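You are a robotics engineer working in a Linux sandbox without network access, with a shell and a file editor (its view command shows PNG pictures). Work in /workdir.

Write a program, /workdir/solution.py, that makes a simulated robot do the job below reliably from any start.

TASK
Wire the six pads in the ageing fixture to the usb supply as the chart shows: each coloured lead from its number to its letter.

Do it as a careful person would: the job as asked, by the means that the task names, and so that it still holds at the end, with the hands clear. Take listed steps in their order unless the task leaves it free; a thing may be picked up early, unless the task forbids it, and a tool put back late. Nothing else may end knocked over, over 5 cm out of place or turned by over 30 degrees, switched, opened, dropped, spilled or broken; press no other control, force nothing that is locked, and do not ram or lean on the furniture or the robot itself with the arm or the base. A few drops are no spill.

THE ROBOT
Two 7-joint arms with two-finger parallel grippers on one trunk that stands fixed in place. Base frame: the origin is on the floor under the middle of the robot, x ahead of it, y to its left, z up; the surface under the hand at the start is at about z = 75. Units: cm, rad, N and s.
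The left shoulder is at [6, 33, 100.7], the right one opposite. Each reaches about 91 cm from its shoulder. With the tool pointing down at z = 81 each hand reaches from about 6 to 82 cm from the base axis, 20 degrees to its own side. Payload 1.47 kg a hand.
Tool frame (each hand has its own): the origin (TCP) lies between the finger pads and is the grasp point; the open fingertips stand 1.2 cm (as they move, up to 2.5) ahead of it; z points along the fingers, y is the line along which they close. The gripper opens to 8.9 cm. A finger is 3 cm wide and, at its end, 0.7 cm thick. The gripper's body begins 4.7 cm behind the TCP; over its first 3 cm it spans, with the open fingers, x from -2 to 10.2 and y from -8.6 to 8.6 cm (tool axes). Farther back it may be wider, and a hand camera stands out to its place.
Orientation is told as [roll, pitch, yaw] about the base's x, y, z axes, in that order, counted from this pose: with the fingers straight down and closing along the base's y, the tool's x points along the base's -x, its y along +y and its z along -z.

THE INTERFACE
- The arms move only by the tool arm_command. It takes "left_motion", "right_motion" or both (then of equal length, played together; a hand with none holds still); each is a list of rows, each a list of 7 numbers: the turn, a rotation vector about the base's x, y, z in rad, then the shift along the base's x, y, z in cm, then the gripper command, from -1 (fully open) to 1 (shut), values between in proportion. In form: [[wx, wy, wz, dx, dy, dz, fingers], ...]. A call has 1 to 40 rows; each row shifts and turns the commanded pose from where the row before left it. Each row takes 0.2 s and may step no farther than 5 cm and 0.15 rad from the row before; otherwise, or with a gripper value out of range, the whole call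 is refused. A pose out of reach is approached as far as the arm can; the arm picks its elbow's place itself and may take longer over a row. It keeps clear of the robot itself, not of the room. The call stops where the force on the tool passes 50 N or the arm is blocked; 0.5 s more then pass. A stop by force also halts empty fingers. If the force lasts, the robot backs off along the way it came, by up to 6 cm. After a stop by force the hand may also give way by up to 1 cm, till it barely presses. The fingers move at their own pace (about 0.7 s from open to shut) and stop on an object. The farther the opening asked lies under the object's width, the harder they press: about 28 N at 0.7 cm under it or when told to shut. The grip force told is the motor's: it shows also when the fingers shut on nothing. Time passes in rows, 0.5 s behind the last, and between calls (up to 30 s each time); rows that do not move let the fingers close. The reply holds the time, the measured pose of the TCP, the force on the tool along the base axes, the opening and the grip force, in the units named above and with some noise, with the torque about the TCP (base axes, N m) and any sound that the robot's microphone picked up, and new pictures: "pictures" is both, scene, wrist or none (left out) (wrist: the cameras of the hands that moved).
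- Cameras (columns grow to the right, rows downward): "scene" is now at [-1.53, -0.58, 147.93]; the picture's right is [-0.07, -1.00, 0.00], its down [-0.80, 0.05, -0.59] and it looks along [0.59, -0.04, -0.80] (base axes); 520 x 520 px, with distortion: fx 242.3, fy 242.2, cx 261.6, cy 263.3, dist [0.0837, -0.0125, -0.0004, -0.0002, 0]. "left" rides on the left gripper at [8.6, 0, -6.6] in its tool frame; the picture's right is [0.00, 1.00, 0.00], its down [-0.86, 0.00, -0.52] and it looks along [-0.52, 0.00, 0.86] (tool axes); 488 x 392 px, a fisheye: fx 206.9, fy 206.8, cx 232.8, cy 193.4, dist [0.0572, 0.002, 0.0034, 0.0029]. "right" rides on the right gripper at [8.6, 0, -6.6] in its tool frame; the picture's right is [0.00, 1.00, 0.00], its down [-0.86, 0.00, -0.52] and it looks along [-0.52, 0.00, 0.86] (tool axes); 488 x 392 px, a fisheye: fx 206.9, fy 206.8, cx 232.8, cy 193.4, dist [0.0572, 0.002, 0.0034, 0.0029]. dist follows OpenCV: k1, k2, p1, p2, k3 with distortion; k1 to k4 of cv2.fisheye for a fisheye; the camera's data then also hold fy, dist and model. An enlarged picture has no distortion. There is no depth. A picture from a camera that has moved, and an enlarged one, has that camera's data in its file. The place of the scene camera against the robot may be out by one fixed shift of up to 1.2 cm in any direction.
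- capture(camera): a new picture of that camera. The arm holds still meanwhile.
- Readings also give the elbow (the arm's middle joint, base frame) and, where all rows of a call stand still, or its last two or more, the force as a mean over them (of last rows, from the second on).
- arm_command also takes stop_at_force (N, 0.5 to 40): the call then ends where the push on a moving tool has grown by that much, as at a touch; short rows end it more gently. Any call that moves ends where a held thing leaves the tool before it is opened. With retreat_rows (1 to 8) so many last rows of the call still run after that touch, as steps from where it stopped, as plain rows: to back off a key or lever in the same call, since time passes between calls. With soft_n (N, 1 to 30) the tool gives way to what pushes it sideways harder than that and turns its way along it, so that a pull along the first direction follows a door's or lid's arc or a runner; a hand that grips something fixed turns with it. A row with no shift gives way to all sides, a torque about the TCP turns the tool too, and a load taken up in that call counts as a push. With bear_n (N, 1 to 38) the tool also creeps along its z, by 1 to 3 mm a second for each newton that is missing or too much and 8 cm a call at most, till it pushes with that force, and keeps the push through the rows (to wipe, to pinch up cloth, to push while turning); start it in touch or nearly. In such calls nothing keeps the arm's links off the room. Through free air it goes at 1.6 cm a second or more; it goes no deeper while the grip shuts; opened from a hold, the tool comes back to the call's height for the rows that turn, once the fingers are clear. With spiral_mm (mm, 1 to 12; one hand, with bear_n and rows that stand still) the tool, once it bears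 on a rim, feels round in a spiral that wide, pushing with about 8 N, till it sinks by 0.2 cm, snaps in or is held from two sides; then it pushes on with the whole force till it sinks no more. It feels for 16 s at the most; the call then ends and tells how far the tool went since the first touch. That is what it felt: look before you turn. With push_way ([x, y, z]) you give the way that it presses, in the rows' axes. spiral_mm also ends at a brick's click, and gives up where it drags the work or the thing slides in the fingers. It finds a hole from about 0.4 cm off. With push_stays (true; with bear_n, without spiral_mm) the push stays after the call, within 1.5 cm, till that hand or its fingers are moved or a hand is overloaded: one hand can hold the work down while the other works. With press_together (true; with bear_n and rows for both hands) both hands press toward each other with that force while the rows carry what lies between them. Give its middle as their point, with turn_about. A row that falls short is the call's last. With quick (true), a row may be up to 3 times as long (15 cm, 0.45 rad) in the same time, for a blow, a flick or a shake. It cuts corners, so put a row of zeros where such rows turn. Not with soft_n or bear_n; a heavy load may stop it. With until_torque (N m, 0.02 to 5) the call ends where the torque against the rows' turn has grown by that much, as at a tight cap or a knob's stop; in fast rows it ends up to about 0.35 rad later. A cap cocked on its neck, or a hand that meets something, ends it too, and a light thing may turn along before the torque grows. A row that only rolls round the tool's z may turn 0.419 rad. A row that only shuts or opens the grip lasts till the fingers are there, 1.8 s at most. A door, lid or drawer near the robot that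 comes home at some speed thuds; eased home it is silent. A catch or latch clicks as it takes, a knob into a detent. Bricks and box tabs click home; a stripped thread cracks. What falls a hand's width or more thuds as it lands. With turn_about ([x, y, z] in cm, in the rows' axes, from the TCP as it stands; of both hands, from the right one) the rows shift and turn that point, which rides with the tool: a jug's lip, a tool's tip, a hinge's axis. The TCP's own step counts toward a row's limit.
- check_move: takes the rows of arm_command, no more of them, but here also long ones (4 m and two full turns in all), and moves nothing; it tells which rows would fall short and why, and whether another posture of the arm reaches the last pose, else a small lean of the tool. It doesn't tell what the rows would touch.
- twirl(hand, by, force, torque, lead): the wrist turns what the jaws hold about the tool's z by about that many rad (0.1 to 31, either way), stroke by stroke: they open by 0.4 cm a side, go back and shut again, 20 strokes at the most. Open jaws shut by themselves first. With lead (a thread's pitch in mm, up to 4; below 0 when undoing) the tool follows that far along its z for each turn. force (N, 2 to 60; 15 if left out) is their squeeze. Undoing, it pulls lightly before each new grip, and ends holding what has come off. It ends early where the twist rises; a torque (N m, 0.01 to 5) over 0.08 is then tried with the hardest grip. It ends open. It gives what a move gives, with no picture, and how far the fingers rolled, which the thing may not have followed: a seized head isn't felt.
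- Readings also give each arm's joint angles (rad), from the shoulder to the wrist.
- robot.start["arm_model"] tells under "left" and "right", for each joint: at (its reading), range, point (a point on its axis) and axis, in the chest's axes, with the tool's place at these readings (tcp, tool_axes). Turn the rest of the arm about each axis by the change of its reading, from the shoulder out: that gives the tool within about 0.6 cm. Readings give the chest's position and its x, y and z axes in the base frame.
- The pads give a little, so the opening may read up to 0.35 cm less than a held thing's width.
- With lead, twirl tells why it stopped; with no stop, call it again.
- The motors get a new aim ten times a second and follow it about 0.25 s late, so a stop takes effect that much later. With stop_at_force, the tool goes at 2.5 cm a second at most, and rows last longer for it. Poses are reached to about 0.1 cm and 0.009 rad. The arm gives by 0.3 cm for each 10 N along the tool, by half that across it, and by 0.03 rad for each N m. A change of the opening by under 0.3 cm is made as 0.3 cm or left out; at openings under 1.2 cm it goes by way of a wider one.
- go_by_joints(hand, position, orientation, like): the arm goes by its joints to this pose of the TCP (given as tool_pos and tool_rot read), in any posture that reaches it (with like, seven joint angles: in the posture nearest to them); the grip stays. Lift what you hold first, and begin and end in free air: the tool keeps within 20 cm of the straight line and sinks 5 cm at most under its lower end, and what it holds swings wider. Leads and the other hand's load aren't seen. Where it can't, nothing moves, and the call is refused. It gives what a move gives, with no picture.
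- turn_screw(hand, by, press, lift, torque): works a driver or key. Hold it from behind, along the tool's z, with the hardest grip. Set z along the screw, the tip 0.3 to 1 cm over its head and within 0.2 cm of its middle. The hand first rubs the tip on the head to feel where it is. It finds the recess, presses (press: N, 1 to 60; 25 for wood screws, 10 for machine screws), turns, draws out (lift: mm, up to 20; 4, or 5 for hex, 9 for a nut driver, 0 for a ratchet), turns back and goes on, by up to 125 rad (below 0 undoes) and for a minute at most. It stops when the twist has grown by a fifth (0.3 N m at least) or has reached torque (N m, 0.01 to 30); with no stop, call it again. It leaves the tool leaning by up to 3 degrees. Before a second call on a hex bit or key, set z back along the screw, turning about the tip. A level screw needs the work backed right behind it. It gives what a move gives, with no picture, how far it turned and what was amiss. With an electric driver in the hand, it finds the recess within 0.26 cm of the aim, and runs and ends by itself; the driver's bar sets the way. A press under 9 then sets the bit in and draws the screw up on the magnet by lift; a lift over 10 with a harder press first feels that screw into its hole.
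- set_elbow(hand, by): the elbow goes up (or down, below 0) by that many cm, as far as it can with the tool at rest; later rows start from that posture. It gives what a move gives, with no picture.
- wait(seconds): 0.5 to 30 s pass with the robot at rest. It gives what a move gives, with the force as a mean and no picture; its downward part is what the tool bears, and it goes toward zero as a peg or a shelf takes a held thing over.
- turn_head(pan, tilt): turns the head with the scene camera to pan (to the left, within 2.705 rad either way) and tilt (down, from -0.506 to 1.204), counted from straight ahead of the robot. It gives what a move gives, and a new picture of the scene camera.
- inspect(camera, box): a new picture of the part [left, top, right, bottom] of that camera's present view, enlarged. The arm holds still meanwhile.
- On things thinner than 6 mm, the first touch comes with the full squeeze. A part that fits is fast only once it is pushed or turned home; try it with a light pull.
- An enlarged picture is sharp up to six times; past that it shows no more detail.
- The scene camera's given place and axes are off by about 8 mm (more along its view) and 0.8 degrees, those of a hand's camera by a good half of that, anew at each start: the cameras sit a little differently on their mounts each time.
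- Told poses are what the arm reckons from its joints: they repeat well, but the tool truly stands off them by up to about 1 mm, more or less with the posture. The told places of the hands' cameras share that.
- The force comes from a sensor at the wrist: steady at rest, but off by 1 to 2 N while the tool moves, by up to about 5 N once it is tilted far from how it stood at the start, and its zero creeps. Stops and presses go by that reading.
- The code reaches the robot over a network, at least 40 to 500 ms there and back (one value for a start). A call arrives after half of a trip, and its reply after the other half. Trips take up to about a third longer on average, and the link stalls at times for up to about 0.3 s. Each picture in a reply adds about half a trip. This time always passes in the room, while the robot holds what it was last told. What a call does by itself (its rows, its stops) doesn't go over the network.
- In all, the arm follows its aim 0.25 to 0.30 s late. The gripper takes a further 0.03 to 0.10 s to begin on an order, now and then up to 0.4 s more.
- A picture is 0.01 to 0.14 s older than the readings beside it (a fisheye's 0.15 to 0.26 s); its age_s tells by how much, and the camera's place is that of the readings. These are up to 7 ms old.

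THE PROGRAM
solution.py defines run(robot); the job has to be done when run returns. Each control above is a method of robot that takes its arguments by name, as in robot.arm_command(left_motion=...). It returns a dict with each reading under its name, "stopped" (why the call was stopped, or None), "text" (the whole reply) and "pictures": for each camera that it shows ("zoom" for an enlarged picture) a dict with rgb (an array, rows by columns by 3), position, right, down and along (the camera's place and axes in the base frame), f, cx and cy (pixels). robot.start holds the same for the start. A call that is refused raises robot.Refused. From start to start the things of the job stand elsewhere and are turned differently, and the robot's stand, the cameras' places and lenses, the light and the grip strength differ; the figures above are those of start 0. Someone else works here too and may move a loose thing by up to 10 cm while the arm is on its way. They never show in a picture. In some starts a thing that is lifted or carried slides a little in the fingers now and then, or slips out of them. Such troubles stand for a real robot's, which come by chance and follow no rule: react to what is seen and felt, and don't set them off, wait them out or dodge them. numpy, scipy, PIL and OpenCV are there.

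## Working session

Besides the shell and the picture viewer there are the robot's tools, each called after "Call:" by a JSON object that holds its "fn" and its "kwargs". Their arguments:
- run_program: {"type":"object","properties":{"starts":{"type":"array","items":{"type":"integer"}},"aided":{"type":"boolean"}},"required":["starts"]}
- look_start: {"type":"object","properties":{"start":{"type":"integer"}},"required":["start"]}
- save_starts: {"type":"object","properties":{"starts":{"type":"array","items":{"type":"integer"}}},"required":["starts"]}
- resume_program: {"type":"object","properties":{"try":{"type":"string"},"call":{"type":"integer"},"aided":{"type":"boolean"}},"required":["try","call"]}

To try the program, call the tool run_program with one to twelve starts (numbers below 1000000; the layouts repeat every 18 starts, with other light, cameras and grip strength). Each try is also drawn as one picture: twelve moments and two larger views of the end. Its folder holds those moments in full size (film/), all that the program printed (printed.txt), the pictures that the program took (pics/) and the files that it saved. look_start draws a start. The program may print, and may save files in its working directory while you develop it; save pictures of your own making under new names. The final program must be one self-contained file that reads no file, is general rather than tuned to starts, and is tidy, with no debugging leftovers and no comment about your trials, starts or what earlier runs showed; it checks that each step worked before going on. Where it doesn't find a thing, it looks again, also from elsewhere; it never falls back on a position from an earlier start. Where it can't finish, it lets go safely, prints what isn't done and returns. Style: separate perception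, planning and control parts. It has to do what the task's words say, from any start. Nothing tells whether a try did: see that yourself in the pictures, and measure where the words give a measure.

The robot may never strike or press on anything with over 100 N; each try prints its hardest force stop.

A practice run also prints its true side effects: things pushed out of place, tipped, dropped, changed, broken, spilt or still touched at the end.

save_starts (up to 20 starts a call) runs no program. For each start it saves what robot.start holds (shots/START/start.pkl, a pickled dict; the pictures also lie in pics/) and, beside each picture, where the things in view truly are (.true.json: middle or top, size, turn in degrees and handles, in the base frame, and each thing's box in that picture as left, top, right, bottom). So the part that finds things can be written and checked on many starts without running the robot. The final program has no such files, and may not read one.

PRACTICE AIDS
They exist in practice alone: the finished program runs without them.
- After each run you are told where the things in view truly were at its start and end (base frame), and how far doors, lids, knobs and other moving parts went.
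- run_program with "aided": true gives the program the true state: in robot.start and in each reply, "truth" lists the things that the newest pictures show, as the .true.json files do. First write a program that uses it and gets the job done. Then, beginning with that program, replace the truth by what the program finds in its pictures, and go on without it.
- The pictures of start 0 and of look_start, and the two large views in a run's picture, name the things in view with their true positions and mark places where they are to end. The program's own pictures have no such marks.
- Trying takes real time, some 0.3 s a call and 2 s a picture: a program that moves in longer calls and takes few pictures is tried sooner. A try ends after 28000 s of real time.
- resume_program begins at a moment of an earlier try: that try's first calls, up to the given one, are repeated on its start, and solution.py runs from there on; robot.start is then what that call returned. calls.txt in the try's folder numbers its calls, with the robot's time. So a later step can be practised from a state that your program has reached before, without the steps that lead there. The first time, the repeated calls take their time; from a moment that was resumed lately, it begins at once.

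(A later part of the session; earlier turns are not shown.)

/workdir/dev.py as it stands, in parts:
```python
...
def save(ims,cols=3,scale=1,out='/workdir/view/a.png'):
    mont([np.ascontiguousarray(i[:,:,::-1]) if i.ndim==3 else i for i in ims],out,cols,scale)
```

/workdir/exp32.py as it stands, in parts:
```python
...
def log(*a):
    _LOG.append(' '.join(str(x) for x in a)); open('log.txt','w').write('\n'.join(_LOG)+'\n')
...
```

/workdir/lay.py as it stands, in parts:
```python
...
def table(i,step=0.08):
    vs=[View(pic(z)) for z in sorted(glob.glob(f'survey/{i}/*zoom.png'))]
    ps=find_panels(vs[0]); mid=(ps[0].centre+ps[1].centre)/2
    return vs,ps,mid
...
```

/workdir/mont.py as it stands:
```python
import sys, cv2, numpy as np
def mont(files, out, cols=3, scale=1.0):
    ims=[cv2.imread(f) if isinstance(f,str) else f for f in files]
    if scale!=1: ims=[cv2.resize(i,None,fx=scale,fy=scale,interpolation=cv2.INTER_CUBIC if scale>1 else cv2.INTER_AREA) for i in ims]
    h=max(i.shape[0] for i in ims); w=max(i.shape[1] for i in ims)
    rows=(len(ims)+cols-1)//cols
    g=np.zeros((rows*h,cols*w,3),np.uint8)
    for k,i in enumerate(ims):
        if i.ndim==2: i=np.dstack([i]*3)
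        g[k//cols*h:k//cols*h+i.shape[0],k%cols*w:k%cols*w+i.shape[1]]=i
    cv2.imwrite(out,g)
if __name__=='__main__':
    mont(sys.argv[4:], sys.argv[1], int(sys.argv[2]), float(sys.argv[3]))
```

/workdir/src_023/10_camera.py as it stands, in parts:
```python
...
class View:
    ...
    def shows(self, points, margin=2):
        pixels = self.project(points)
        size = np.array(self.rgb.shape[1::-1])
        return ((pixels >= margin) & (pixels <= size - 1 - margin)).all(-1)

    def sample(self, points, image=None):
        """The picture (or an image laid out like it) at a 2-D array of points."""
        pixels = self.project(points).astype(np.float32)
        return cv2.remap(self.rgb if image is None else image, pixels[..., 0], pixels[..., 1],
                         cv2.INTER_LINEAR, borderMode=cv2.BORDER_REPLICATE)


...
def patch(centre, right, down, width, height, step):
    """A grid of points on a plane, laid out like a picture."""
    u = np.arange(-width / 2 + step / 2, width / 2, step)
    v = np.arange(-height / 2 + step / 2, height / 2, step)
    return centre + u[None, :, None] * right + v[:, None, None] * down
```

```bash
cd /workdir && for s in 9; do echo == $s; python3 sm.py 023_start$s 0 30 | cut -c1-170; done
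```

```text
== 9
0 48 0+12 wwhite 45,9 r MOVE y-90  => dn-0.11 g1.63 laid(43 2 0.05)
1 95 0+12 swhite 50,9 r SWEEP => swept
2 127 0+12 swhite 45,8 r off-0.9 y-108  => g1.31 t0.20 p S19 
3 186 1+11 wwhite 41,-2 l off-0.7 in2 y-37  => g1.63 t0.23 p S17 
4 239 2+10 sblue 48,-15 r off-0.9 y-259 lean-0.17  => g1.34 t-0.02 p S20 [0.04 0.19]
5 302 3+9 wblue 43,-13 l off-0.7 in-2 y61 esc2.5 L[0. 0.] => g1.63 t0.27 p S19 
6 370 4+8 sorange 38,-19 r off-0.9 in-2 y-279 L[0. 0.] => g1.31 t0.01 p S19 
7 446 5+7 worange 34,-18 l off-0.7 y82  => g1.63 t0.27 p S19 
8 501 6+6 sblack 29,10 r off-0.9 y-94  => g1.28 t0.24 p S19  *search ['wide black (46.1 13.3) -149deg s2.18']
9 577 7+5 wblack 46,13 s2.18 l MOVE y31 lean-0.09 L => close:['wide black (51.5 14.8) 177deg s0.00E'] *search ['wide black (46.2 13.0) -149deg s2.17']
10 598 7+5 wblack 46,13 s2.17 l MOVE y31 lean0.09 L => close:['wide black (47.3 11.2) -138deg s-0.53E'] *search ['wide black (46.0 12.8) -150deg s2.17']
11 618 7+5 wblack 46,12 s2.17 r off-0.7 in1 y-150 lean0.17 L => close:['wide black (46.7 5.1) -21deg s0.00'] *search ['wide black (46.3 12.8) -149deg s2.15']
12 639 7+5 wblack 46,12 s2.15 l MOVE in2 y31 L => close:['wide black (47.3 11.2) -138deg s-0.52E'] *search ['wide black (46.3 13.0) -149deg s2.18']
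13 659 7+5 wblack 46,13 s2.18 r MOVE in1 y31 lean0.09 L => close:['wide black (47.3 11.2) -138deg s-0.50E'] *search ['wide black (46.3 12.8) -149deg s2.16']
14 681 7+5 wblack 46,12 s2.16 l MOVE y31 lean0.09 L => close:['wide black (47.3 11.2) -138deg s-0.53E'] *search ['wide black (46.7 13.2) -34deg s2.21']
15 701 7+5 wblack 46,13 s2.21 r off-0.7 in-1 y-34 L => close:['wide black (51.6 8.2) -82deg s0.00'] *search ['wide black (46.1 13.0) -150deg s2.18']
16 722 7+5 wblack 46,13 s2.18 l MOVE in1 y30 L => close:['wide black (42.1 8.3) -152deg s0.00'] *search ['wide black (34.1 12.2) -23deg s2.20']
17 740 7+5 wred 37,13 l off-0.7 y263  => g1.63 t0.28 p S19  *search ['wide black (46.2 13.1) -149deg s2.18']
18 806 8+4 sred 43,11 r off-0.9 in-1 y-120  => g1.31 t0.29 p*7 S19 [-0.00 -0.41] *search ['wide black (45.9 12.2) 126deg s2.20']
19 914 9+3 syellow 31,-7 l off-0.9 y68 L[0. 0.] => g1.31 t0.10 p S19  *search ['wide black (45.6 12.0) 136deg s2.20']
20 976 10+2 wyellow 27,-6 l off-0.7 y64  => g1.63 t0.29 p S20  *search ['wide black (46.3 10.6) -48deg s2.25']
21 1040 11+1 wblack 46,10 s2.25 r off-0.7 in2 y-48 L => close:['wide black (48.1 3.7) -56deg s0.02'] *search ['wide black (46.2 10.6) -45deg s2.23']
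22 1060 11+1 wblack 46,10 s2.23 r off-0.7 in1 y-45 L => close:['wide black (45.1 3.5) -119deg s0.00'] *search ['wide black (46.2 10.4) -50deg s2.20']
23 1078 11+1 wblack 46,10 s2.20 r off-0.7 in2 y-50 L => close:['wide black (47.9 2.4) -49deg s0.00'] *search ['wide black (46.3 10.6) -51deg s2.21']
24 1098 11+1 wblack 46,10 s2.21 r off-0.7 in1 y-51 L => close:['wide black (45.2 3.5) -110deg s0.00'] *search ['wide black (46.3 10.5) -47deg s2.24']
25 1117 11+1 wblack 46,10 s2.24 r off-0.7 in2 y-47 L => close:['wide black (47.5 3.4) -70deg s0.02'] *search ['wide black (46.4 10.6) -48deg s2.24']
26 1138 11+1 wblack 46,10 s2.24 l off-0.7 y312 esc2.5 L => close:['wide black (47.2 4.7) -72deg s0.04'] *search ['wide black (46.3 10.6) -49deg s2.25']
27 1165 11+1 wblack 46,10 s2.25 r off-0.7 in1 y-49 L => close:['wide black (44.2 2.9) -142deg s0.00'] *search ['wide black (46.3 10.6) -50deg s2.22']
28 1185 11+1 wblack 46,10 s2.22 l off-0.7 in2 y310 L => close:['wide black (47.4 3.6) -67deg s0.02'] *search ['wide black (46.3 10.6) -45deg s2.20']
29 1213 11+1 wblack 46,10 s2.20 l MOVE off2.2 y135 lean-0.17 L => close:['wide black (46.0 3.0) -82deg s0.00'] *search ['wide black (46.2 10.5) -47deg s2.20']
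30 1232 11+1 wblack 46,10 s2.20 r off-0.7 in1 y-47 L => close:['wide black (46.4 3.3) -95deg s0.03'] *search ['wide black (46.3 10.6) -50deg s2.25']
```

```bash
cd /workdir && cat t10.py cl.py lay.py dev.py && python3 t10.py 023_start1:0 023_start1:6 023_start1:7 023_start1:12 023_start1:16 023_start1:27
```

```text
from dev import *
from t9 import *
ims=[]
for a in sys.argv[1:]:
    run,i=a.split(':'); ps,err=calib(run)
    vs=[View(pic(z),err['scene']) for z in overviews(run)[int(i)]]
    mid=(ps[0].centre+ps[1].centre)/2
    P=patch(np.array([mid[0]-13,mid[1],75.4]),np.array([0,-1.,0]),np.array([-1.,0,0]),75,36,0.15)
    out=np.zeros(P.shape,np.uint8)
    for v in vs:
        m=v.shows(P); out[m]=np.clip(v.sample(P,levelled(v))[m]*255,0,255)
    for g in (0,10,20): out[int((5+g)/0.15),::6]=255
    cv2.putText(out,a[4:],(4,230),0,0.5,(255,255,0),1); ims.append(out)
save(ims,3,1)
# close looks of given actions: cl.py RUN:idx ...
from dev import *
from ov import overviews
import sys
def num(f): return int(os.path.basename(f).split('_')[0])
def close(run,i,k=0):
    o=overviews(run); zs=sorted(glob.glob(f'runs/{run}/pics/*zoom.png'),key=num)
    return [z for z in zs if num(z)>num(o[i][1])][k]
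if __name__=='__main__':
    ims=[]
    for a in sys.argv[1:]:
        run,i,*k=a.split(':'); im=pic(close(run,int(i),int(k[0]) if k else 0))['rgb']; im=cv2.resize(im,(372,372),interpolation=cv2.INTER_AREA)
        cv2.putText(im,a[9:],(4,16),0,0.55,(255,255,0),2); ims.append(im)
    save(ims,4,1)
from dev import *
import sys
def table(i,step=0.08):
    vs=[View(pic(z)) for z in sorted(glob.glob(f'survey/{i}/*zoom.png'))]
    ps=find_panels(vs[0]); mid=(ps[0].centre+ps[1].centre)/2
    return vs,ps,mid
if __name__=='__main__':
    ims=[]
    for i in map(int,sys.argv[1:]):
        vs,ps,mid=table(i)
        P=patch(np.array([mid[0]-14,mid[1],75.5]),np.array([0,-1.,0]),np.array([-1.,0,0]),90,38,0.18)
        out=np.zeros(P.shape,np.uint8)
        for v in vs:
            m=v.shows(P); out[m]=v.sample(P)[m]
        cv2.putText(out,'%d (%.0f %.0f)'%(i,mid[0],mid[1]),(4,18),0,0.6,(255,255,0),2)
        ims.append(out)
    save(ims,3,1)
import json, glob, os, re, cv2, numpy as np
from mont import mont
_src=''.join(open(f).read() for f in sorted(glob.glob('/workdir/src/*.py')))
exec(compile(_src,'solution_all','exec'))
def pic(path):
    path=path.replace('.png','')
    d=json.load(open(path+'.json')); d['rgb']=cv2.imread(path+'.png')[:,:,::-1].copy()
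    return d
def truth(i):
    th={}
    for c in ['scene','left','right']:
        for t in json.load(open(f'/workdir/shots/{i}/pics/000_{c}.true.json'))['things']: th[t['name']]=t
    return th
def save(ims,cols=3,scale=1,out='/workdir/view/a.png'):
    mont([np.ascontiguousarray(i[:,:,::-1]) if i.ndim==3 else i for i in ims],out,cols,scale)
```

View /workdir/view/a.png

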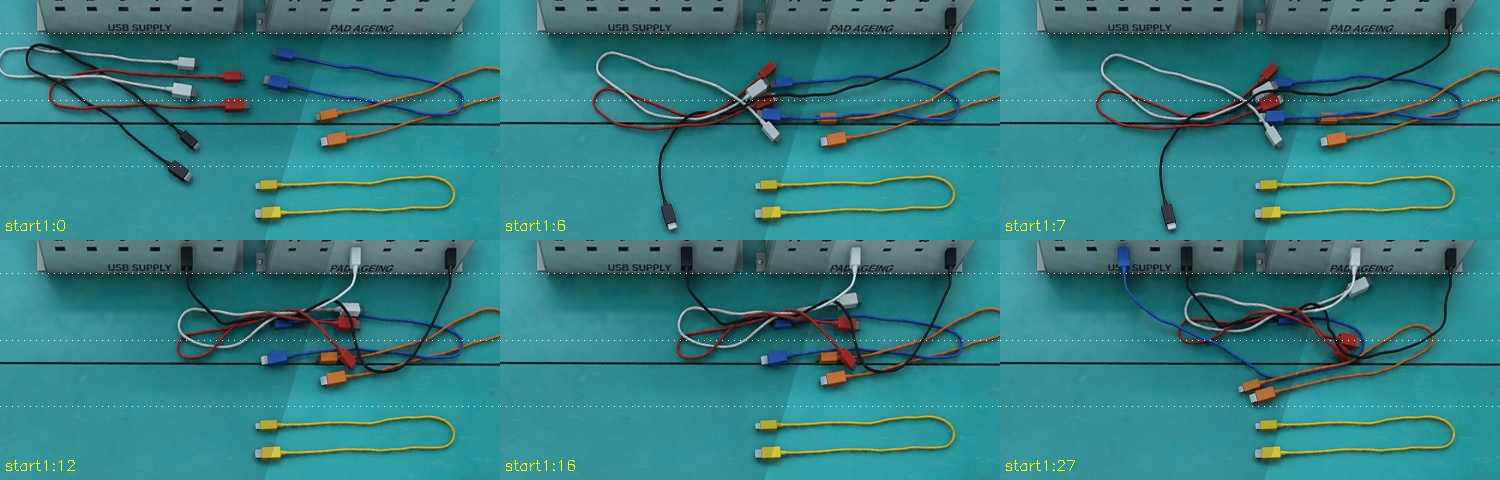

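```bash
cd /workdir && python3 t10.py 023_start8:0 023_start8:13 023_start8:20 023_start8:21 023_start8:22 023_start8:27 023_start16:0 023_start16:8 023_start16:9 023_start16:13 023_start16:23 023_start16:25; awk '/^1055 seated/,/^1134 seated/' runs/023_start8/log.txt | cut -c1-150
```

```text
1055 seated 9 seen 3 small white (51.8 16.8) -125deg s1.00 | r MOVE off2.0 in0 yaw-125 lean0.00 esc2.5 cost38.9 entry []
  close ['small white (51.6 16.5) -126deg s1.27']
  plan small white (51.6 16.5) -126deg s1.27 | r direct off-0.9 in4 yaw-126 lean0.09 esc0.0 cost7.0 entry[-0. -2.]
  landed 0.05 1067s [47.85, 15.33, 78.51, 0.09, -0.0, -2.2] F [-0.7, 0.3, 0.2] w 0.0 22.2 
  entered -0.02 1074s [49.57, 14.08, 77.65, 0.08, 0.0, -2.2] F [-0.8, -0.1, 0.6] w 1.88 0.1 stopped in row 7 (right hand): the force on the to
  down -0.02 1080s [51.94, 17.35, 77.65, 0.09, -0.0, -2.2] F [-0.7, -0.1, 0.5] w 1.93 0.3 stopped in row 3 (right hand): the force on the to
  grip 1081s [51.97, 17.31, 77.66, 0.09, -0.0, -2.2] F [-0.3, -0.7, 0.5] w 1.32 27.7 
  carried 1082s [51.93, 17.38, 77.92, 0.09, -0.0, -2.2] F [-0.7, -0.7, -0.6] w 1.32 27.6 
  carried 1087s [51.63, 17.65, 83.86, 0.09, -0.0, -2.2] F [-0.5, -0.2, -2.4] w 1.32 27.8 
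  carried 1088s [51.43, 17.72, 83.98, 0.0, -0.0, -2.2] F [0.1, -0.1, -2.4] w 1.32 27.9 
  !! 1096.3 arm_command ['pop'] None
  !! 1103.8 arm_command ['pop'] None
  carried 1104s [51.54, -10.04, 84.06, 0.0, 0.0, -0.01] F [-1.2, 0.5, -0.1] w 1.32 28.1 
  carried 1106s [54.37, -10.21, 83.94, -0.0, 0.0, -0.0] F [-1.1, 0.6, -0.1] w 1.32 27.6 
  touch 1.42 True
  carried 1116s [51.38, -10.18, 83.93, -0.0, -0.0, -0.0] F [-0.5, 0.4, -0.1] w 1.32 27.6 
  carried 1121s [44.71, -18.15, 83.96, 0.0, 0.0, -0.0] F [0.0, 2.1, -0.5] w 1.32 28.0 
  carried 1122s [44.64, -18.2, 83.96, -0.0, -0.0, -0.0] F [-0.1, 1.8, -0.6] w 1.32 28.3 
  laid 1127s [44.74, -18.17, 77.87, -0.0, -0.0, -0.0] F [-0.9, 0.5, 1.4] w 1.32 28.1 stopped in row 8 (right hand): the force on the to
  !! 1133.5 arm_command ['pop'] None
  OUT blue small
  OUT white wide
  OUT blue wide
1134 seated 6 seen 5 wide blue (53.0 -13.7) 125deg s1.63 | r MOVE off2.2 in0 yaw-55 lean0.00 esc2.5 cost8.6 entry ['pop', 'pop', 'pop']
```

View /workdir/view/a.png

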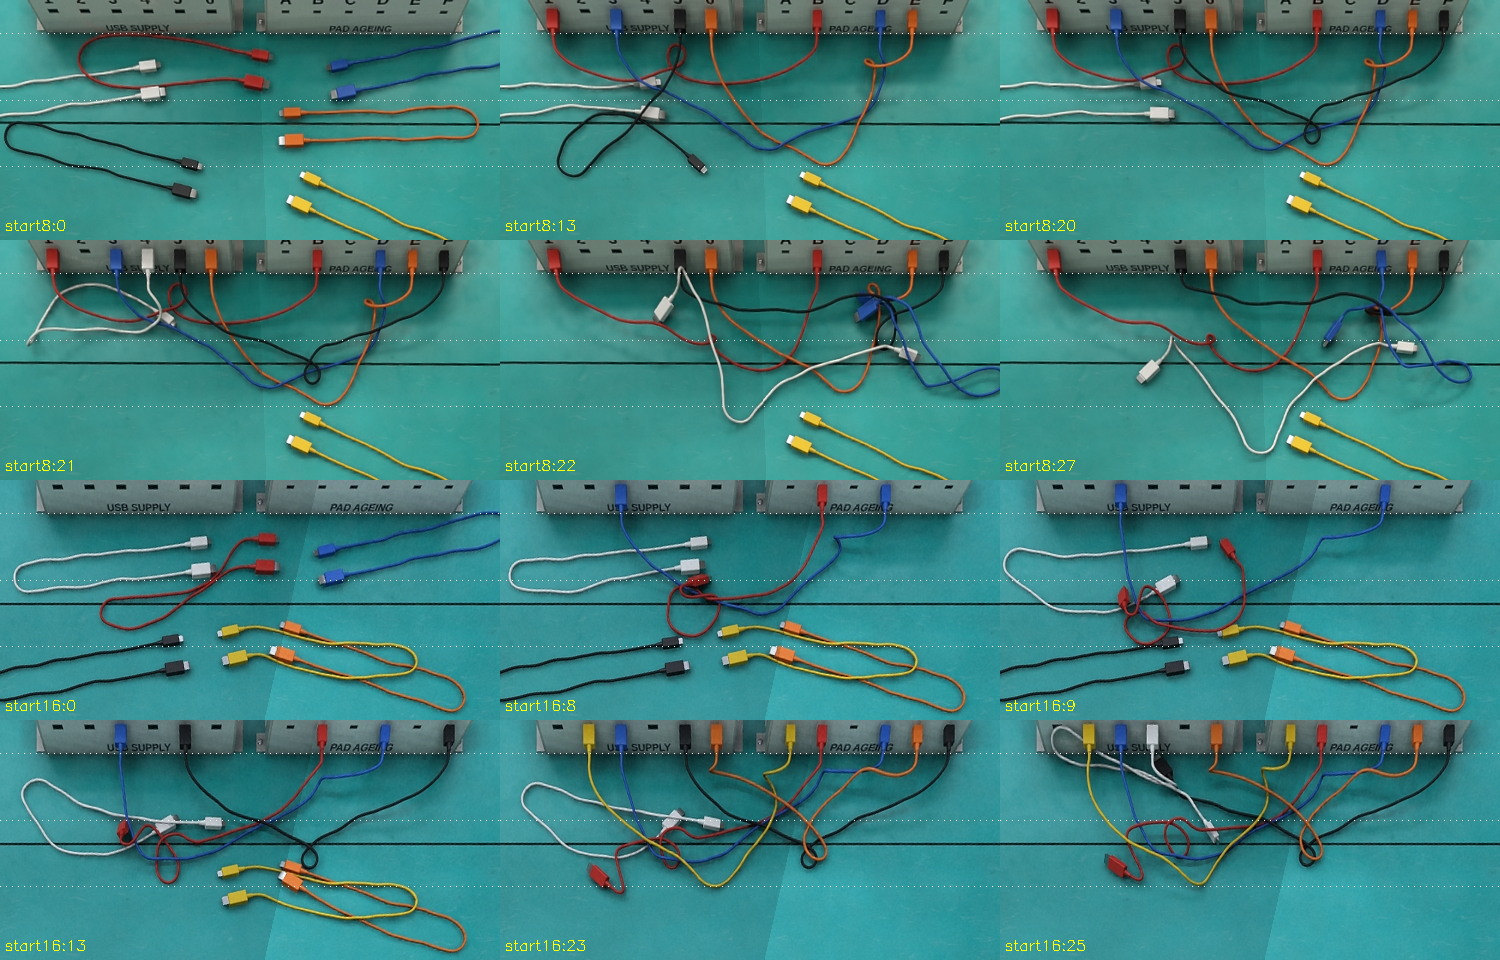

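```bash
cd /workdir && cat > gs2.py <<'E'
import sys,re,glob,collections
def acts(run):
    A=[]
    for l in open(f'runs/{run}/log.txt').read().split('\n'):
        if re.match(r'\d+ seated',l): A.append([l])
        elif A: A[-1].append(l)
    return A
if __name__=='__main__':
  R=collections.defaultdict(list)
  for d in sorted(glob.glob('runs/%s_start*'%sys.argv[1])):
    run=d[5:]
    for i,a in enumerate(acts(run)):
        t='\n'.join(a); plan=next((l for l in a if l.startswith('  plan')),None)
        pops=len(re.findall(r'!!.*pop',t))
        if pops: print(run[4:],i,'POP',pops,re.sub(r'.*\| ','',plan or a[0]),[l.split()[0] for l in a[1:] if l.split()and l.split()[0] in('!!','grip','touch','laid','entered','down')])
        if 'SWEEP' in a[0]: R['sweep'].append('swept' in t); continue
        if not plan: R['noplan'].append(False); continue
        w=[float(l.split(' w ')[1].split()[0]) for l in a if l.split()[:1] in(['grip'],['high'])]
        W=1.6 if 'wide' in plan else 1.3
        if 'CORD' in plan: R['cord'].append(bool(w) and abs(w[-1]-.36)<.16); continue
        ok=bool(w) and 0.66<w[-1]<W+.32; sq=bool(w) and -0.14<w[-1]-W<0.1
        s=int(re.search(r' in(-?\d)',plan).group(1)); off=float(re.search(r' off(\S+)',plan).group(1)); lean=abs(float(re.search(r'lean(\S+)',plan).group(1)))
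        cost=float(re.search(r'cost(\S+)',plan).group(1))-5*('MOVE' in plan); L='entry[' in plan
        k=('lean' if lean>.1 else 'up', 'front' if off>1 else 'rear' if off<-1.6 else 'mid', 'slide+' if s>0 else 'slide-' if s<0 else 'none')
        R[k].append(ok); R['cost%d'%min(cost,8)].append(ok); R['L%d'%L].append(ok)
  for k in sorted(R,key=str): print(k,sum(R[k]),'/',len(R[k]))
E
python3 gs2.py 023; for s in 3 6 7 11 12 13 17; do python3 sm.py 023_start$s | tail -1 | cut -c1-20; done; grep -h -m1 '^\[' runs/023_start*/log.txt | sed 's/.*\] \[\[/[[/' | cut -c1-70
```

```text
start1 16 POP 1 r MOVE off-1.0 in4 yaw-90 lean0.00 esc0.0 cost8.8 entry[0. 0.] ['entered', 'down', 'grip', 'laid', '!!']
start16 8 POP 1 l direct off-0.7 in5 yaw301 lean0.00 esc0.0 cost3.3 entry ['entered', 'down', 'grip', '!!']
start16 23 POP 1 l direct off-0.7 in5 yaw316 lean0.00 esc0.0 cost1.9 entry ['entered', '!!', 'down', 'grip', 'touch']
start17 7 POP 1 l direct off-0.7 in3 yaw104 lean0.00 esc0.0 cost5.6 entry[0. 2.] ['entered', 'down', 'grip', '!!', 'laid']
start7 7 POP 1 r direct off-1.2 in5 yaw-289 lean0.00 esc0.0 cost4.4 entry ['entered', 'down', 'grip', 'laid', '!!']
start8 21 POP 3 r direct off-0.9 in4 yaw-126 lean0.09 esc0.0 cost7.0 entry[-0. -2.] ['entered', 'down', 'grip', '!!', '!!', 'touch', 'laid', '!!']
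('lean', 'front', 'none') 4 / 7
('lean', 'mid', 'none') 12 / 14
('lean', 'mid', 'slide-') 1 / 1
('lean', 'rear', 'none') 1 / 1
('lean', 'rear', 'slide-') 1 / 2
('up', 'front', 'none') 8 / 12
('up', 'mid', 'none') 104 / 106
('up', 'mid', 'slide+') 44 / 57
('up', 'mid', 'slide-') 24 / 34
('up', 'rear', 'none') 0 / 1
('up', 'rear', 'slide-') 0 / 1
L0 125 / 130
L1 74 / 106
cord 3 / 5
cost0 106 / 107
cost1 43 / 50
cost2 15 / 20
cost3 7 / 11
cost4 9 / 12
cost5 6 / 7
cost6 4 / 8
cost7 4 / 6
cost8 5 / 15
noplan 0 / 51
sweep 14 / 26
23 1506 11+1 wwhite 
17 958 11+1 wyellow 
24 1501 11+1 wwhite 
12 722 11+1 wyellow 
14 894 11+1 sblack 4
15 995 11+1 wyellow 
20 1135 11+1 wyellow
[[63.49, 0.47, 79.19, np.float64(-0.004)], [63.38, -32.51, 79.22, np.f
[[58.41, 15.53, 79.21, np.float64(0.003)], [58.51, -17.51, 79.2, np.fl
[[53.43, 20.43, 79.26, np.float64(-0.006)], [53.31, -12.52, 79.2, np.f
[[68.42, 0.56, 79.18, np.float64(0.004)], [68.55, -32.47, 79.19, np.fl
[[63.51, 5.56, 79.23, np.float64(0.0)], [63.48, -27.4, 79.22, np.float
[[68.49, 5.64, 79.21, np.float64(-0.001)], [68.45, -27.41, 79.21, np.f
[[58.49, 15.55, 79.19, np.float64(0.003)], [58.55, -17.57, 79.2, np.fl
[[58.45, 10.43, 79.21, np.float64(0.003)], [58.47, -22.51, 79.18, np.f
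[[58.46, 20.52, 79.18, np.float64(0.002)], [58.45, -12.52, 79.19, np.f
[[53.6, 15.55, 79.19, np.float64(-0.006)], [53.41, -17.46, 79.18, np.f
[[58.5, 20.52, 79.19, np.float64(-0.003)], [58.37, -12.5, 79.19, np.fl
[[53.43, 10.47, 79.25, np.float64(0.002)], [53.49, -22.56, 79.22, np.f
```

```bash
cd /workdir && python3 - <<'E'
from dev import *
from lay import table
ims=[]
for i in range(18):
    vs,ps,mid=table(i)
    P=patch(np.array([mid[0]-14,mid[1],75.5]),np.array([0,-1.,0]),np.array([-1.,0,0]),110,42,0.22)
    out=np.zeros(P.shape,np.uint8)
    for v in vs:
        m=v.shows(P); out[m]=v.sample(P)[m]
    cv2.putText(out,'%d (%.0f %.0f)'%(i,mid[0],mid[1]),(4,18),0,0.5,(255,255,0),1)
    ims.append(out)
save(ims,3,1)
E
```

```text
(no output)
```

View /workdir/view/a.png

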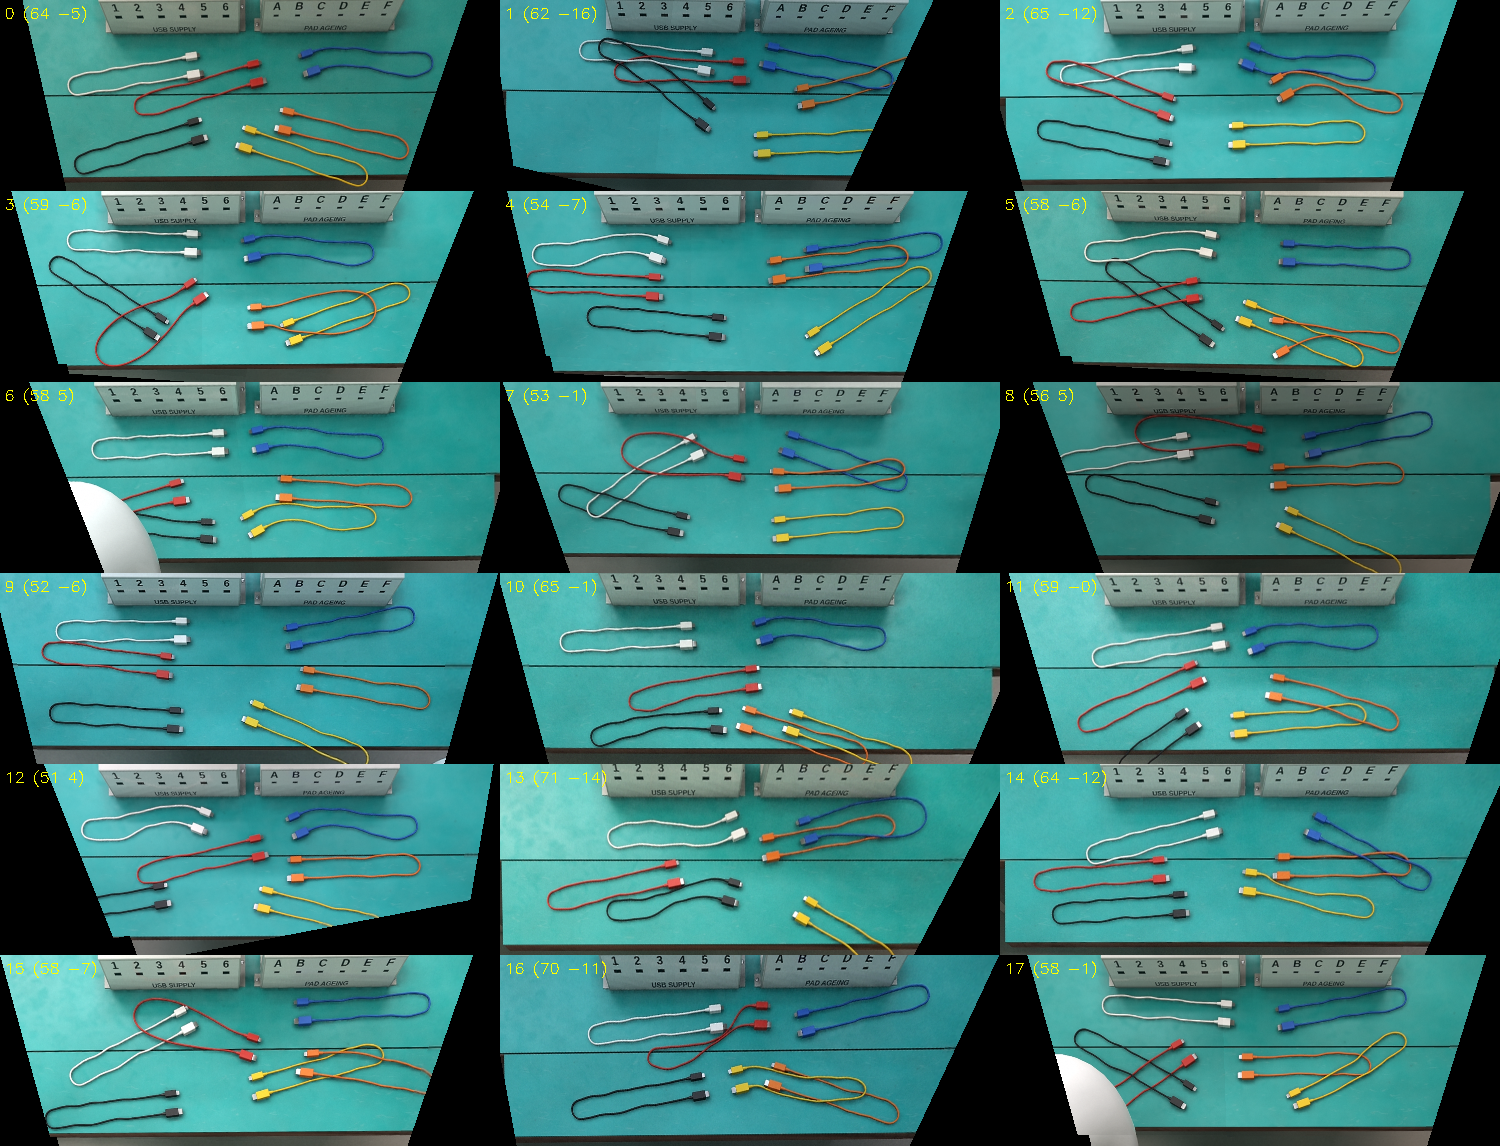

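```bash
cd /workdir; python3 cl.py 023_start1:16 023_start16:8 023_start16:23 023_start17:7 023_start7:7 023_start8:21 023_start14:8 023_start16:36
```

```text
(no output)
```

View /workdir/view/a.png

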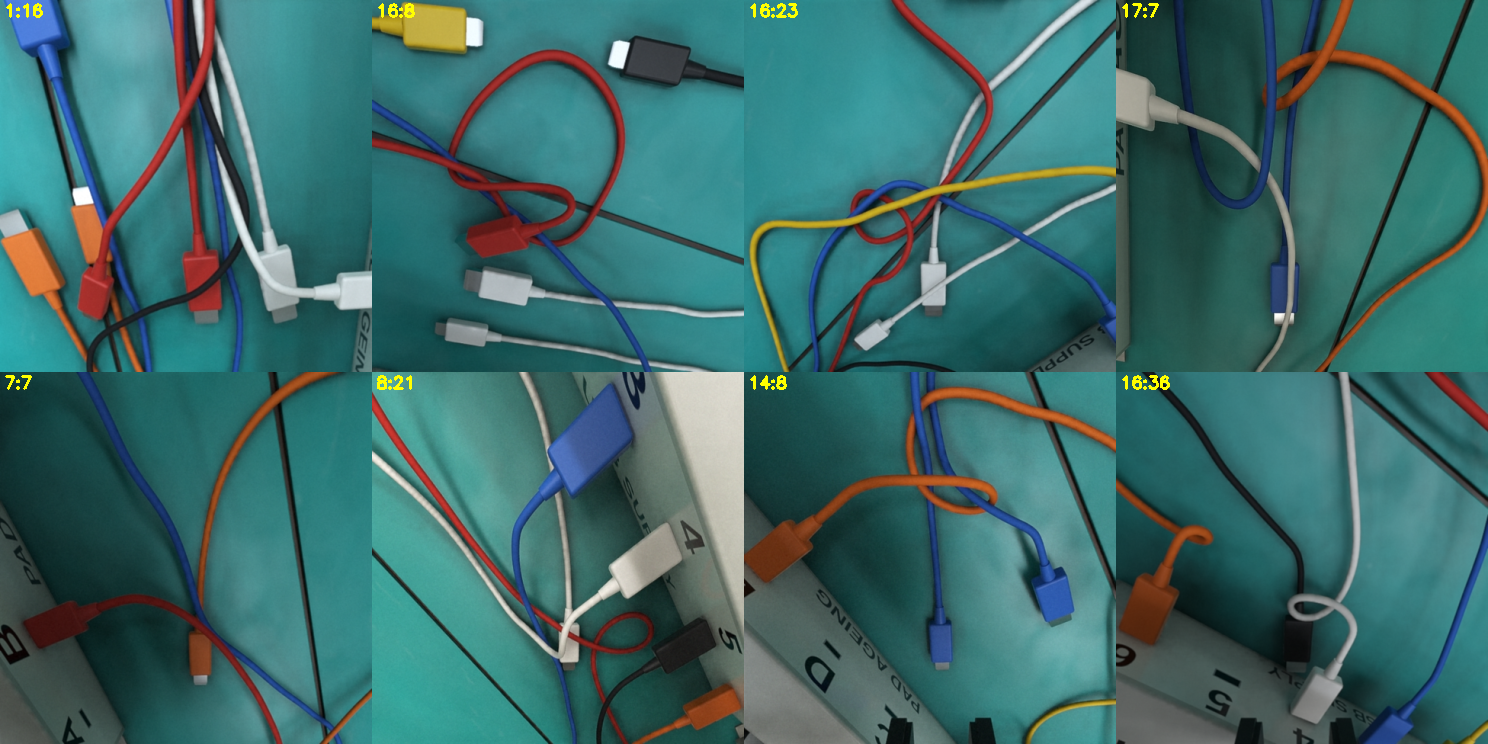

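```bash
cd /workdir && grep -c "!!.*pop" runs/019_start*/log.txt | tr '\n' ' '; for s in 0 1 2 4 5 6 7 8 10 13 15 16; do echo -n "$s:$(grep -c '^[0-9]* seated' runs/019_start$s/log.txt) "; done; echo; cat t9.py ov.py t7.py; python3 t10.py 023_start9:8 023_start9:9 023_start9:21 023_start3:8 023_start3:16 023_start7:14
```

```text
runs/019_start0/log.txt:0 runs/019_start1/log.txt:1 runs/019_start10/log.txt:0 runs/019_start13/log.txt:0 runs/019_start15/log.txt:0 runs/019_start16/log.txt:0 runs/019_start2/log.txt:0 runs/019_start4/log.txt:0 runs/019_start5/log.txt:0 runs/019_start6/log.txt:0 runs/019_start7/log.txt:1 runs/019_start8/log.txt:0 0:20 1:32 2:16 4:20 5:20 6:25 7:18 8:21 10:14 13:24 15:18 16:30 
from dev import *
import sys,ast,time
from ov import overviews
from t6 import draw
def calib(run):
    L=open(f'runs/{run}/log.txt').read().split('\n')
    l=[x for x in L if re.match(r'\[[\d, ]*\] \[\[',x)][0]
    l=re.sub(r'np\.float64\((.*?)\)',r'\1',l)
    ps=[Panel(np.array(p[:3]),p[3]) for p in ast.literal_eval(re.search(r'\[\[.*\]\]',l).group(0))]
    l=[x for x in L if "'scene'" in x][0]
    return ps,{k:np.array(v) for k,v in ast.literal_eval(re.search(r'\{.*\}',l).group(0)).items()}
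def omap(run,i):
    ps,err=calib(run)
    vs=[View(pic(z),err['scene']) for z in overviews(run)[i]]
    mid=(ps[0].centre+ps[1].centre)/2*[1,1,0]+[-17,0,TABLE_Z]
    return TableMap(vs,ps,mid,(42,110),0.08),ps
if __name__=='__main__':
    exec(open('dbg.py').read())
    ims=[]
    for i in map(int,sys.argv[2:]):
        m,ps=omap(sys.argv[1],i); t=time.time()
        plugs=[p for c in COLOURS for p in m.plugs(c,(WIDE,SMALL))]
        print(i,'%.1fs'%(time.time()-t),[describe(p) for p in plugs])
        ims.append(draw(m,plugs)); ims.append(np.uint8(np.dstack([m.shares['black'],m.shares['white'],m.shares['metal']])*255)[::-1,::-1])
    save(ims,1 if len(ims)<3 else 2,1 if len(ims)<3 else 0.55)
from dev import *
import sys
def mid(j): return View({**j,'rgb':None}).rays(np.array([260.,260.]))
def overviews(run):
    zs=sorted(glob.glob(f'runs/{run}/pics/*zoom.png'),key=lambda f:int(os.path.basename(f).split('_')[0]))
    js=[json.load(open(z.replace('.png','.json'))) for z in zs]
    out=[]
    for i in range(len(zs)-1):
        a,b=js[i],js[i+1]
        if a['position'][2]>130 and b['position'][2]>130 and int(os.path.basename(zs[i]).split('_')[0])>25 and mid(a)[1]<mid(b)[1]-0.2: out.append((zs[i],zs[i+1]))
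    return out
def render(pair,step,size=(66,33)):
    vs=[View(pic(z)) for z in pair]
    c=np.mean([v.on_plane(np.array([260.,260.]),np.array([0,0,75.])) for v in vs],0)
    P=patch(np.array([c[0]+4,c[1],75.5]),np.array([0,-1.,0]),np.array([-1.,0,0]),*size,step)
    out=np.zeros(P.shape,np.uint8)
    for v in vs:
        m=v.shows(P); out[m]=v.sample(P)[m]
    return out
if __name__=='__main__':
    if os.path.exists('view/a.png'): os.remove('view/a.png')
    o=overviews(sys.argv[1]); print(len(o))
    idx=[int(a) for a in sys.argv[2:]] or range(len(o))
    n=len(idx); cols=1 if n==1 else 2 if n<=6 else 3; step=66/(1500/cols) if n>1 else 0.07
    ims=[]
    for i in idx:
        im=render(o[i],step); cv2.putText(im,str(i),(4,18),0,0.6,(255,255,0),2); ims.append(im)
    if os.path.exists('view/a.png'): os.remove('view/a.png')
    save(ims,cols,1)
from dev import *
import sys,time
exec(open('dbg.py').read())
for i in map(int,sys.argv[1:]):
    vs=[View(pic(z)) for z in sorted(glob.glob(f'survey/{i}/*zoom.png'))]
    ps=find_panels(vs[0]); mid=(ps[0].centre+ps[1].centre)/2
    m=TableMap(vs,ps,mid-[16,0,0],(40,90),0.08)
    wiring={(c,k):j for k,o in ((WIDE,'red yellow blue white black orange'),(SMALL,'yellow red white blue orange black')) for j,c in enumerate(o.split())}
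    b=Bench(ps,wiring); t=time.time()
    plugs=[p for c in COLOURS for p in m.plugs(c,(WIDE,SMALL))]
    out=['%d(%d)'%(len(plugs),sum(p.on_edge for p in plugs))]; tries=defaultdict(list)
    for n in range(20):
        if not plugs: break
        g=plan_next(m,plugs,b,tries)
        if n==0: dt=time.time()-t
        if g is None: out.append('NONE'); break
        out.append('%s%s:%s%s%s'%(g.plug.kind.name[0],g.plug.colour[:3],g.hand[0],'S' if isinstance(g,Sweep) else ('' if g.purpose==SEAT else 'M')+('c' if g.on_cord else '')+('%+.0f'%(g.entry@heading(g.plug.yaw)) if g.entry.any() else ''),'' if not g.pose.roll or isinstance(g,Sweep) else '*'))
        plugs=[p for p in plugs if p is not g.plug]
        if isinstance(g,Sweep): new=g.plug.centre+b.forward*(b.gap(g.plug.centre)-7)
        elif g.purpose==SEAT: b.seated.add(g.plug.end); new=None
        else:
            q=plan_laying(g.hand,g.pose,Held(g.plug,(g.plug.centre-g.pose.position)@g.pose.axes(),np.cos(g.pose.yaw-g.plug.yaw)<0),m,b); new=q.position*[1,1,0]+[0,0,75.4]+0.6*heading(g.plug.yaw); out[-1]+='(%.0f,%.0f)'%tuple((new-g.plug.centre)[:2])
        # erase the plug and its leg from the map
        w=m.window(g.plug.centre,3.5); c=g.plug.colour
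        if new is None and not b.loose_kinds(c): w=np.s_[:,:]
        k=cv2.dilate(np.uint8(m.shares[c][w]>0.3),np.ones((5,5),np.uint8))>0
        for name in m.shares: m.shares[name][w][k]=name=='mat'
        if new is not None: plugs.append(replace(g.plug,centre=new))
    print(i,'%.1fs'%dt,' '.join(out))
```

View /workdir/view/a.png

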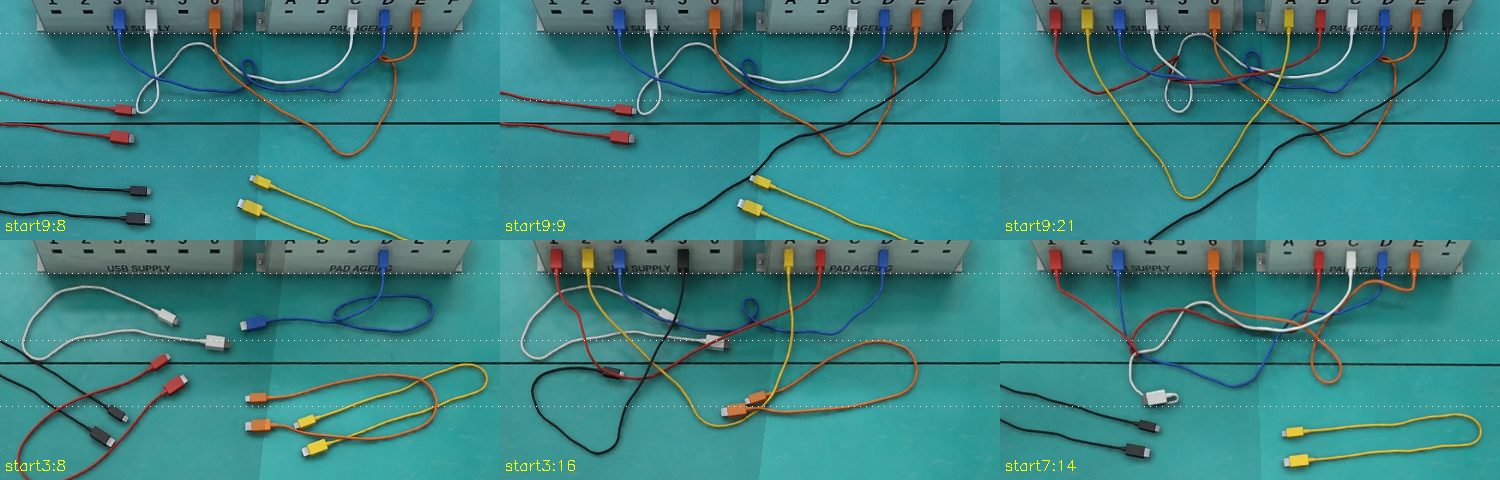

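```bash
cd /workdir && for s in 3 7; do echo == $s; python3 sm.py 023_start$s | cut -c1-170 | grep -v "=> g1\.[236][0-9] t-\?0\.[0-9]* p S[0-9]* *$"; done
```

```text
== 3
0 61 0+12 wwhite 51,7 r MOVE y-93  => g1.65 laid(48 -0 0.26)
1 113 0+12 swhite 56,6 r SWEEP => dn0.71
2 146 0+12 swhite 56,6 r SWEEP => dn0.72
3 176 0+12 swhite 56,6 r SWEEP => dn0.50 swept
4 214 0+12 swhite 55,6 r SWEEP => dn0.72
5 243 0+12 swhite 55,6 r SWEEP => dn0.72
6 272 0+12 swhite 56,6 r SWEEP => dn0.27 swept
7 311 0+12 sblue 54,-5 r off-0.9 y-257 lean-0.17  => g1.37 *roll4 t0.20 p JAM t0.09 p S22 [-0.06 0.29]
11 645 4+7 wblack 37,13 r off-1.2 in-2 y-138 esc2.5 L[-0.9 0.5] => en0.47 slide
15 899 7+5 sblack 46,13 l MOVE in1 y258 L[0. 0.] => g1.32 laid(41 16 0.42)
17 1047 8+4 worange 38,-3 l off-0.7 in1 y91 esc2.5 L[0. 0.] => en0.14 dn0.15 g1.65 SNAG[0.2, -1.8, 0.3] laid(44 -6 0.42)
18 1100 8+4 worange 44,-5 l off-0.7 in1 y90  => dn0.11 g1.65 t0.07 p S22 [0.07 0.19]
19 1179 9+3 sorange 40,-7 r off-0.9 y-226 esc2.5 L[0. 0.] => dn0.18 g1.32 t0.18 p S19 
20 1254 10+2 swhite 51,6 l MOVE y240 lean0.09 L[0. 0.] => g1.32 laid(45 9 0.12)
21 1306 10+2 swhite 43,7 r off-0.8 in2 y-134  => en-0.12 g1.29 t0.17 p JAM t0.02 p JAM laid(45 -27 0.12) !!['thud'] None
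== 7
0 57 0+12 wwhite 44,10 r MOVE y-66 esc2.5  => g1.64 laid(36 11 0.15)
1 108 0+12 swhite 47,12 r MOVE y-62 lean0.09 L[0. 0.] => dn0.27 g1.33 laid(41 14 0.42)
3 231 1+11 wblue 44,-9 l off-0.7 y71  => dn-0.11 g1.64 t0.13 p S19 
5 361 3+9 wred 39,2 l off-0.7 y269 esc2.5 L[0. 0.] => ld0.11 g1.64 t0.03 p S19 
7 502 5+6 sorange 46,-6 s1.07 r off-1.2 in5 y-289  => en0.92 g1.33 SNAG[1.6, -0.4, -1.5] SNAG[3.2, -0.6, -1.7] laid(45 -8 0.18) !!['pop'] None OUT red small
8 560 4+8 sorange 46,-6 r off-0.8 in1 y-295  => g1.33 t0.19 p S19  *search [] *search [] *search [] *search []
9 664 5+6 wwhite 43,10 r off-1.0 in-2 y-261 esc2.5 L[0. 2.] => dn-0.14 g1.85 h1.85 *roll-14 t-1.19 laid(37 14 0.28)
10 740 5+7 sred 46,-16 s0.78 r off-0.8 in-2 y-69 esc2.5 L[0. 2.] => g0.0
11 777 5+7 sred 41,-15 l off-0.8 y-59 L[0. 0.] => g1.27 t0.18 p*6 S19 
12 868 6+6 swhite 43,4 r off-0.8 in-2 y-131 L[ 0.9 -0.5] => g1.33 t-0.72 p S20 [-0.06 0.27]
13 942 7+5 wwhite 40,14 l MOVE y87 esc2.5 L[0. 0.] => g1.79 h1.69 *roll-4 laid(34 10 0.45)
14 994 7+5 wwhite 34,13 l off-0.7 in3 y100 esc2.5 L[0. 0.] => en0.80 dn0.73 g0.0
15 1026 7+5 wwhite 36,12 l off-0.7 in-2 y92 L[-0.5 -0.9] => g1.87 h1.87 *roll30 t-1.26 laid(40 20 0.30)
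16 1097 7+5 wwhite 39,18 r MOVE in1 y-58 L[0. 0.] => ld-0.12 en0.68 dn0.68 g0.0
17 1131 7+5 wwhite 39,18 r MOVE y-54 L[0. 0.] => dn0.64 g0.0
18 1161 7+5 wwhite 39,18 r MOVE in-2 y-52 L[0. 0.] => en0.11 dn0.13 g1.85 h1.69 *roll4 laid(35 16 0.29)
23 1476 11+1 wwhite 36,14 l off-0.7 in-2 y-24 esc2.5 L[-1. -0.] => en0.16 slide
24 1501 11+1 wwhite 37,14 l off-1.2 in-1 y-18 esc2.5 L[-1.7 -1. ] => en0.15 dn0.15 g1.64 t-0.57 p S20 [-0.01 0.20]
```

```bash
cd /workdir
grep -B3 -A1 "!!.*stopped" runs/023_start{8,13,14}/log.txt | cut -d/ -f3 | cut -c1-190; python3 sm.py 023_start17 7 8
```

```text
log.txt-  carried 1463s [54.47, -1.11, 84.06, 0.0, 0.0, -0.0] F [0.8, 0.1, 0.6] w 1.29 27.4 
log.txt-  touch -0.12 True
log.txt-  probe 0 0 [-0.34  0.03  0.01]
log.txt:  !! 1473.8 arm_command [] stopped in row 3 (left hand): the held thing left the tool; the commanded pose is now the measured one
log.txt-  bear 12 [0.36 0.14 0.15] [-0.2  0.2 -0.2] [-0.07  0.03 -0.02] 0.0 []
--
log.txt-  landed 0.03 704s [52.53, -23.96, 78.53, 0.0, 0.0, -3.58] F [0.4, 0.3, 1.0] w 0.0 22.1 
log.txt-  entered 0.68 710s [52.57, -23.94, 78.38, 0.0, 0.0, -3.57] F [0.8, 0.7, 0.4] w 1.88 0.3 stopped in row 3 (right hand): the force on the to
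log.txt-  down 0.50 712s [53.4, -24.42, 78.2, 0.0, 0.0, -3.58] F [0.6, 0.7, 0.3] w 1.88 0.0 stopped in row 3 (right hand): the force on the to
log.txt:  !! 713.8 arm_command [] stopped in row 1 (right hand): the force on the tool passed its limit at 50 N (the readings are from after the stop); the commanded pose is now the measured
log.txt-  grip 714s [53.4, -24.42, 78.22, 0.0, 0.0, -3.58] F [1.0, 0.3, 1.5] w 0.0 22.0 stopped in row 1 (right hand): the force on the to
--
log.txt-  close ['wide blue (56.9 -25.4) 79deg s1.42', 'small blue (56.8 -25.2) 82deg s1.51']
log.txt-  plan wide blue (56.9 -25.4) 79deg s1.42 | r MOVE off2.2 in0 yaw-281 lean-0.09 esc0.0 cost11.0 entry
log.txt-  down 0.44 423s [57.08, -23.18, 78.12, -0.1, 0.0, -4.9] F [-0.2, 0.0, 0.6] w 2.32 0.1 stopped in row 7 (right hand): the force on the to
log.txt:  !! 425.0 arm_command [] stopped in row 1 (right hand): the held thing left the tool; the commanded pose is now the measured one
log.txt-  grip 425s [57.07, -23.17, 78.36, -0.09, -0.0, -4.9] F [0.0, 0.1, 1.2] w 0.0 21.9 stopped in row 1 (right hand): the held thing left
7 418 5+7 wblue 49,-9 s0.91 l off-0.7 in3 y104 L[0. 2.] => g1.68 *roll-2 !!['pop'] stopped in row 27 (left ha SNAG[0.9, -0.7, 0.2] laid(46 2 0.17) OUT white small
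8 478 4+8 swhite 47,-8 r off-0.8 in5 y-63 L[0. 0.] => g1.53 h1.41 *roll-10 t0.20 p S19 
```

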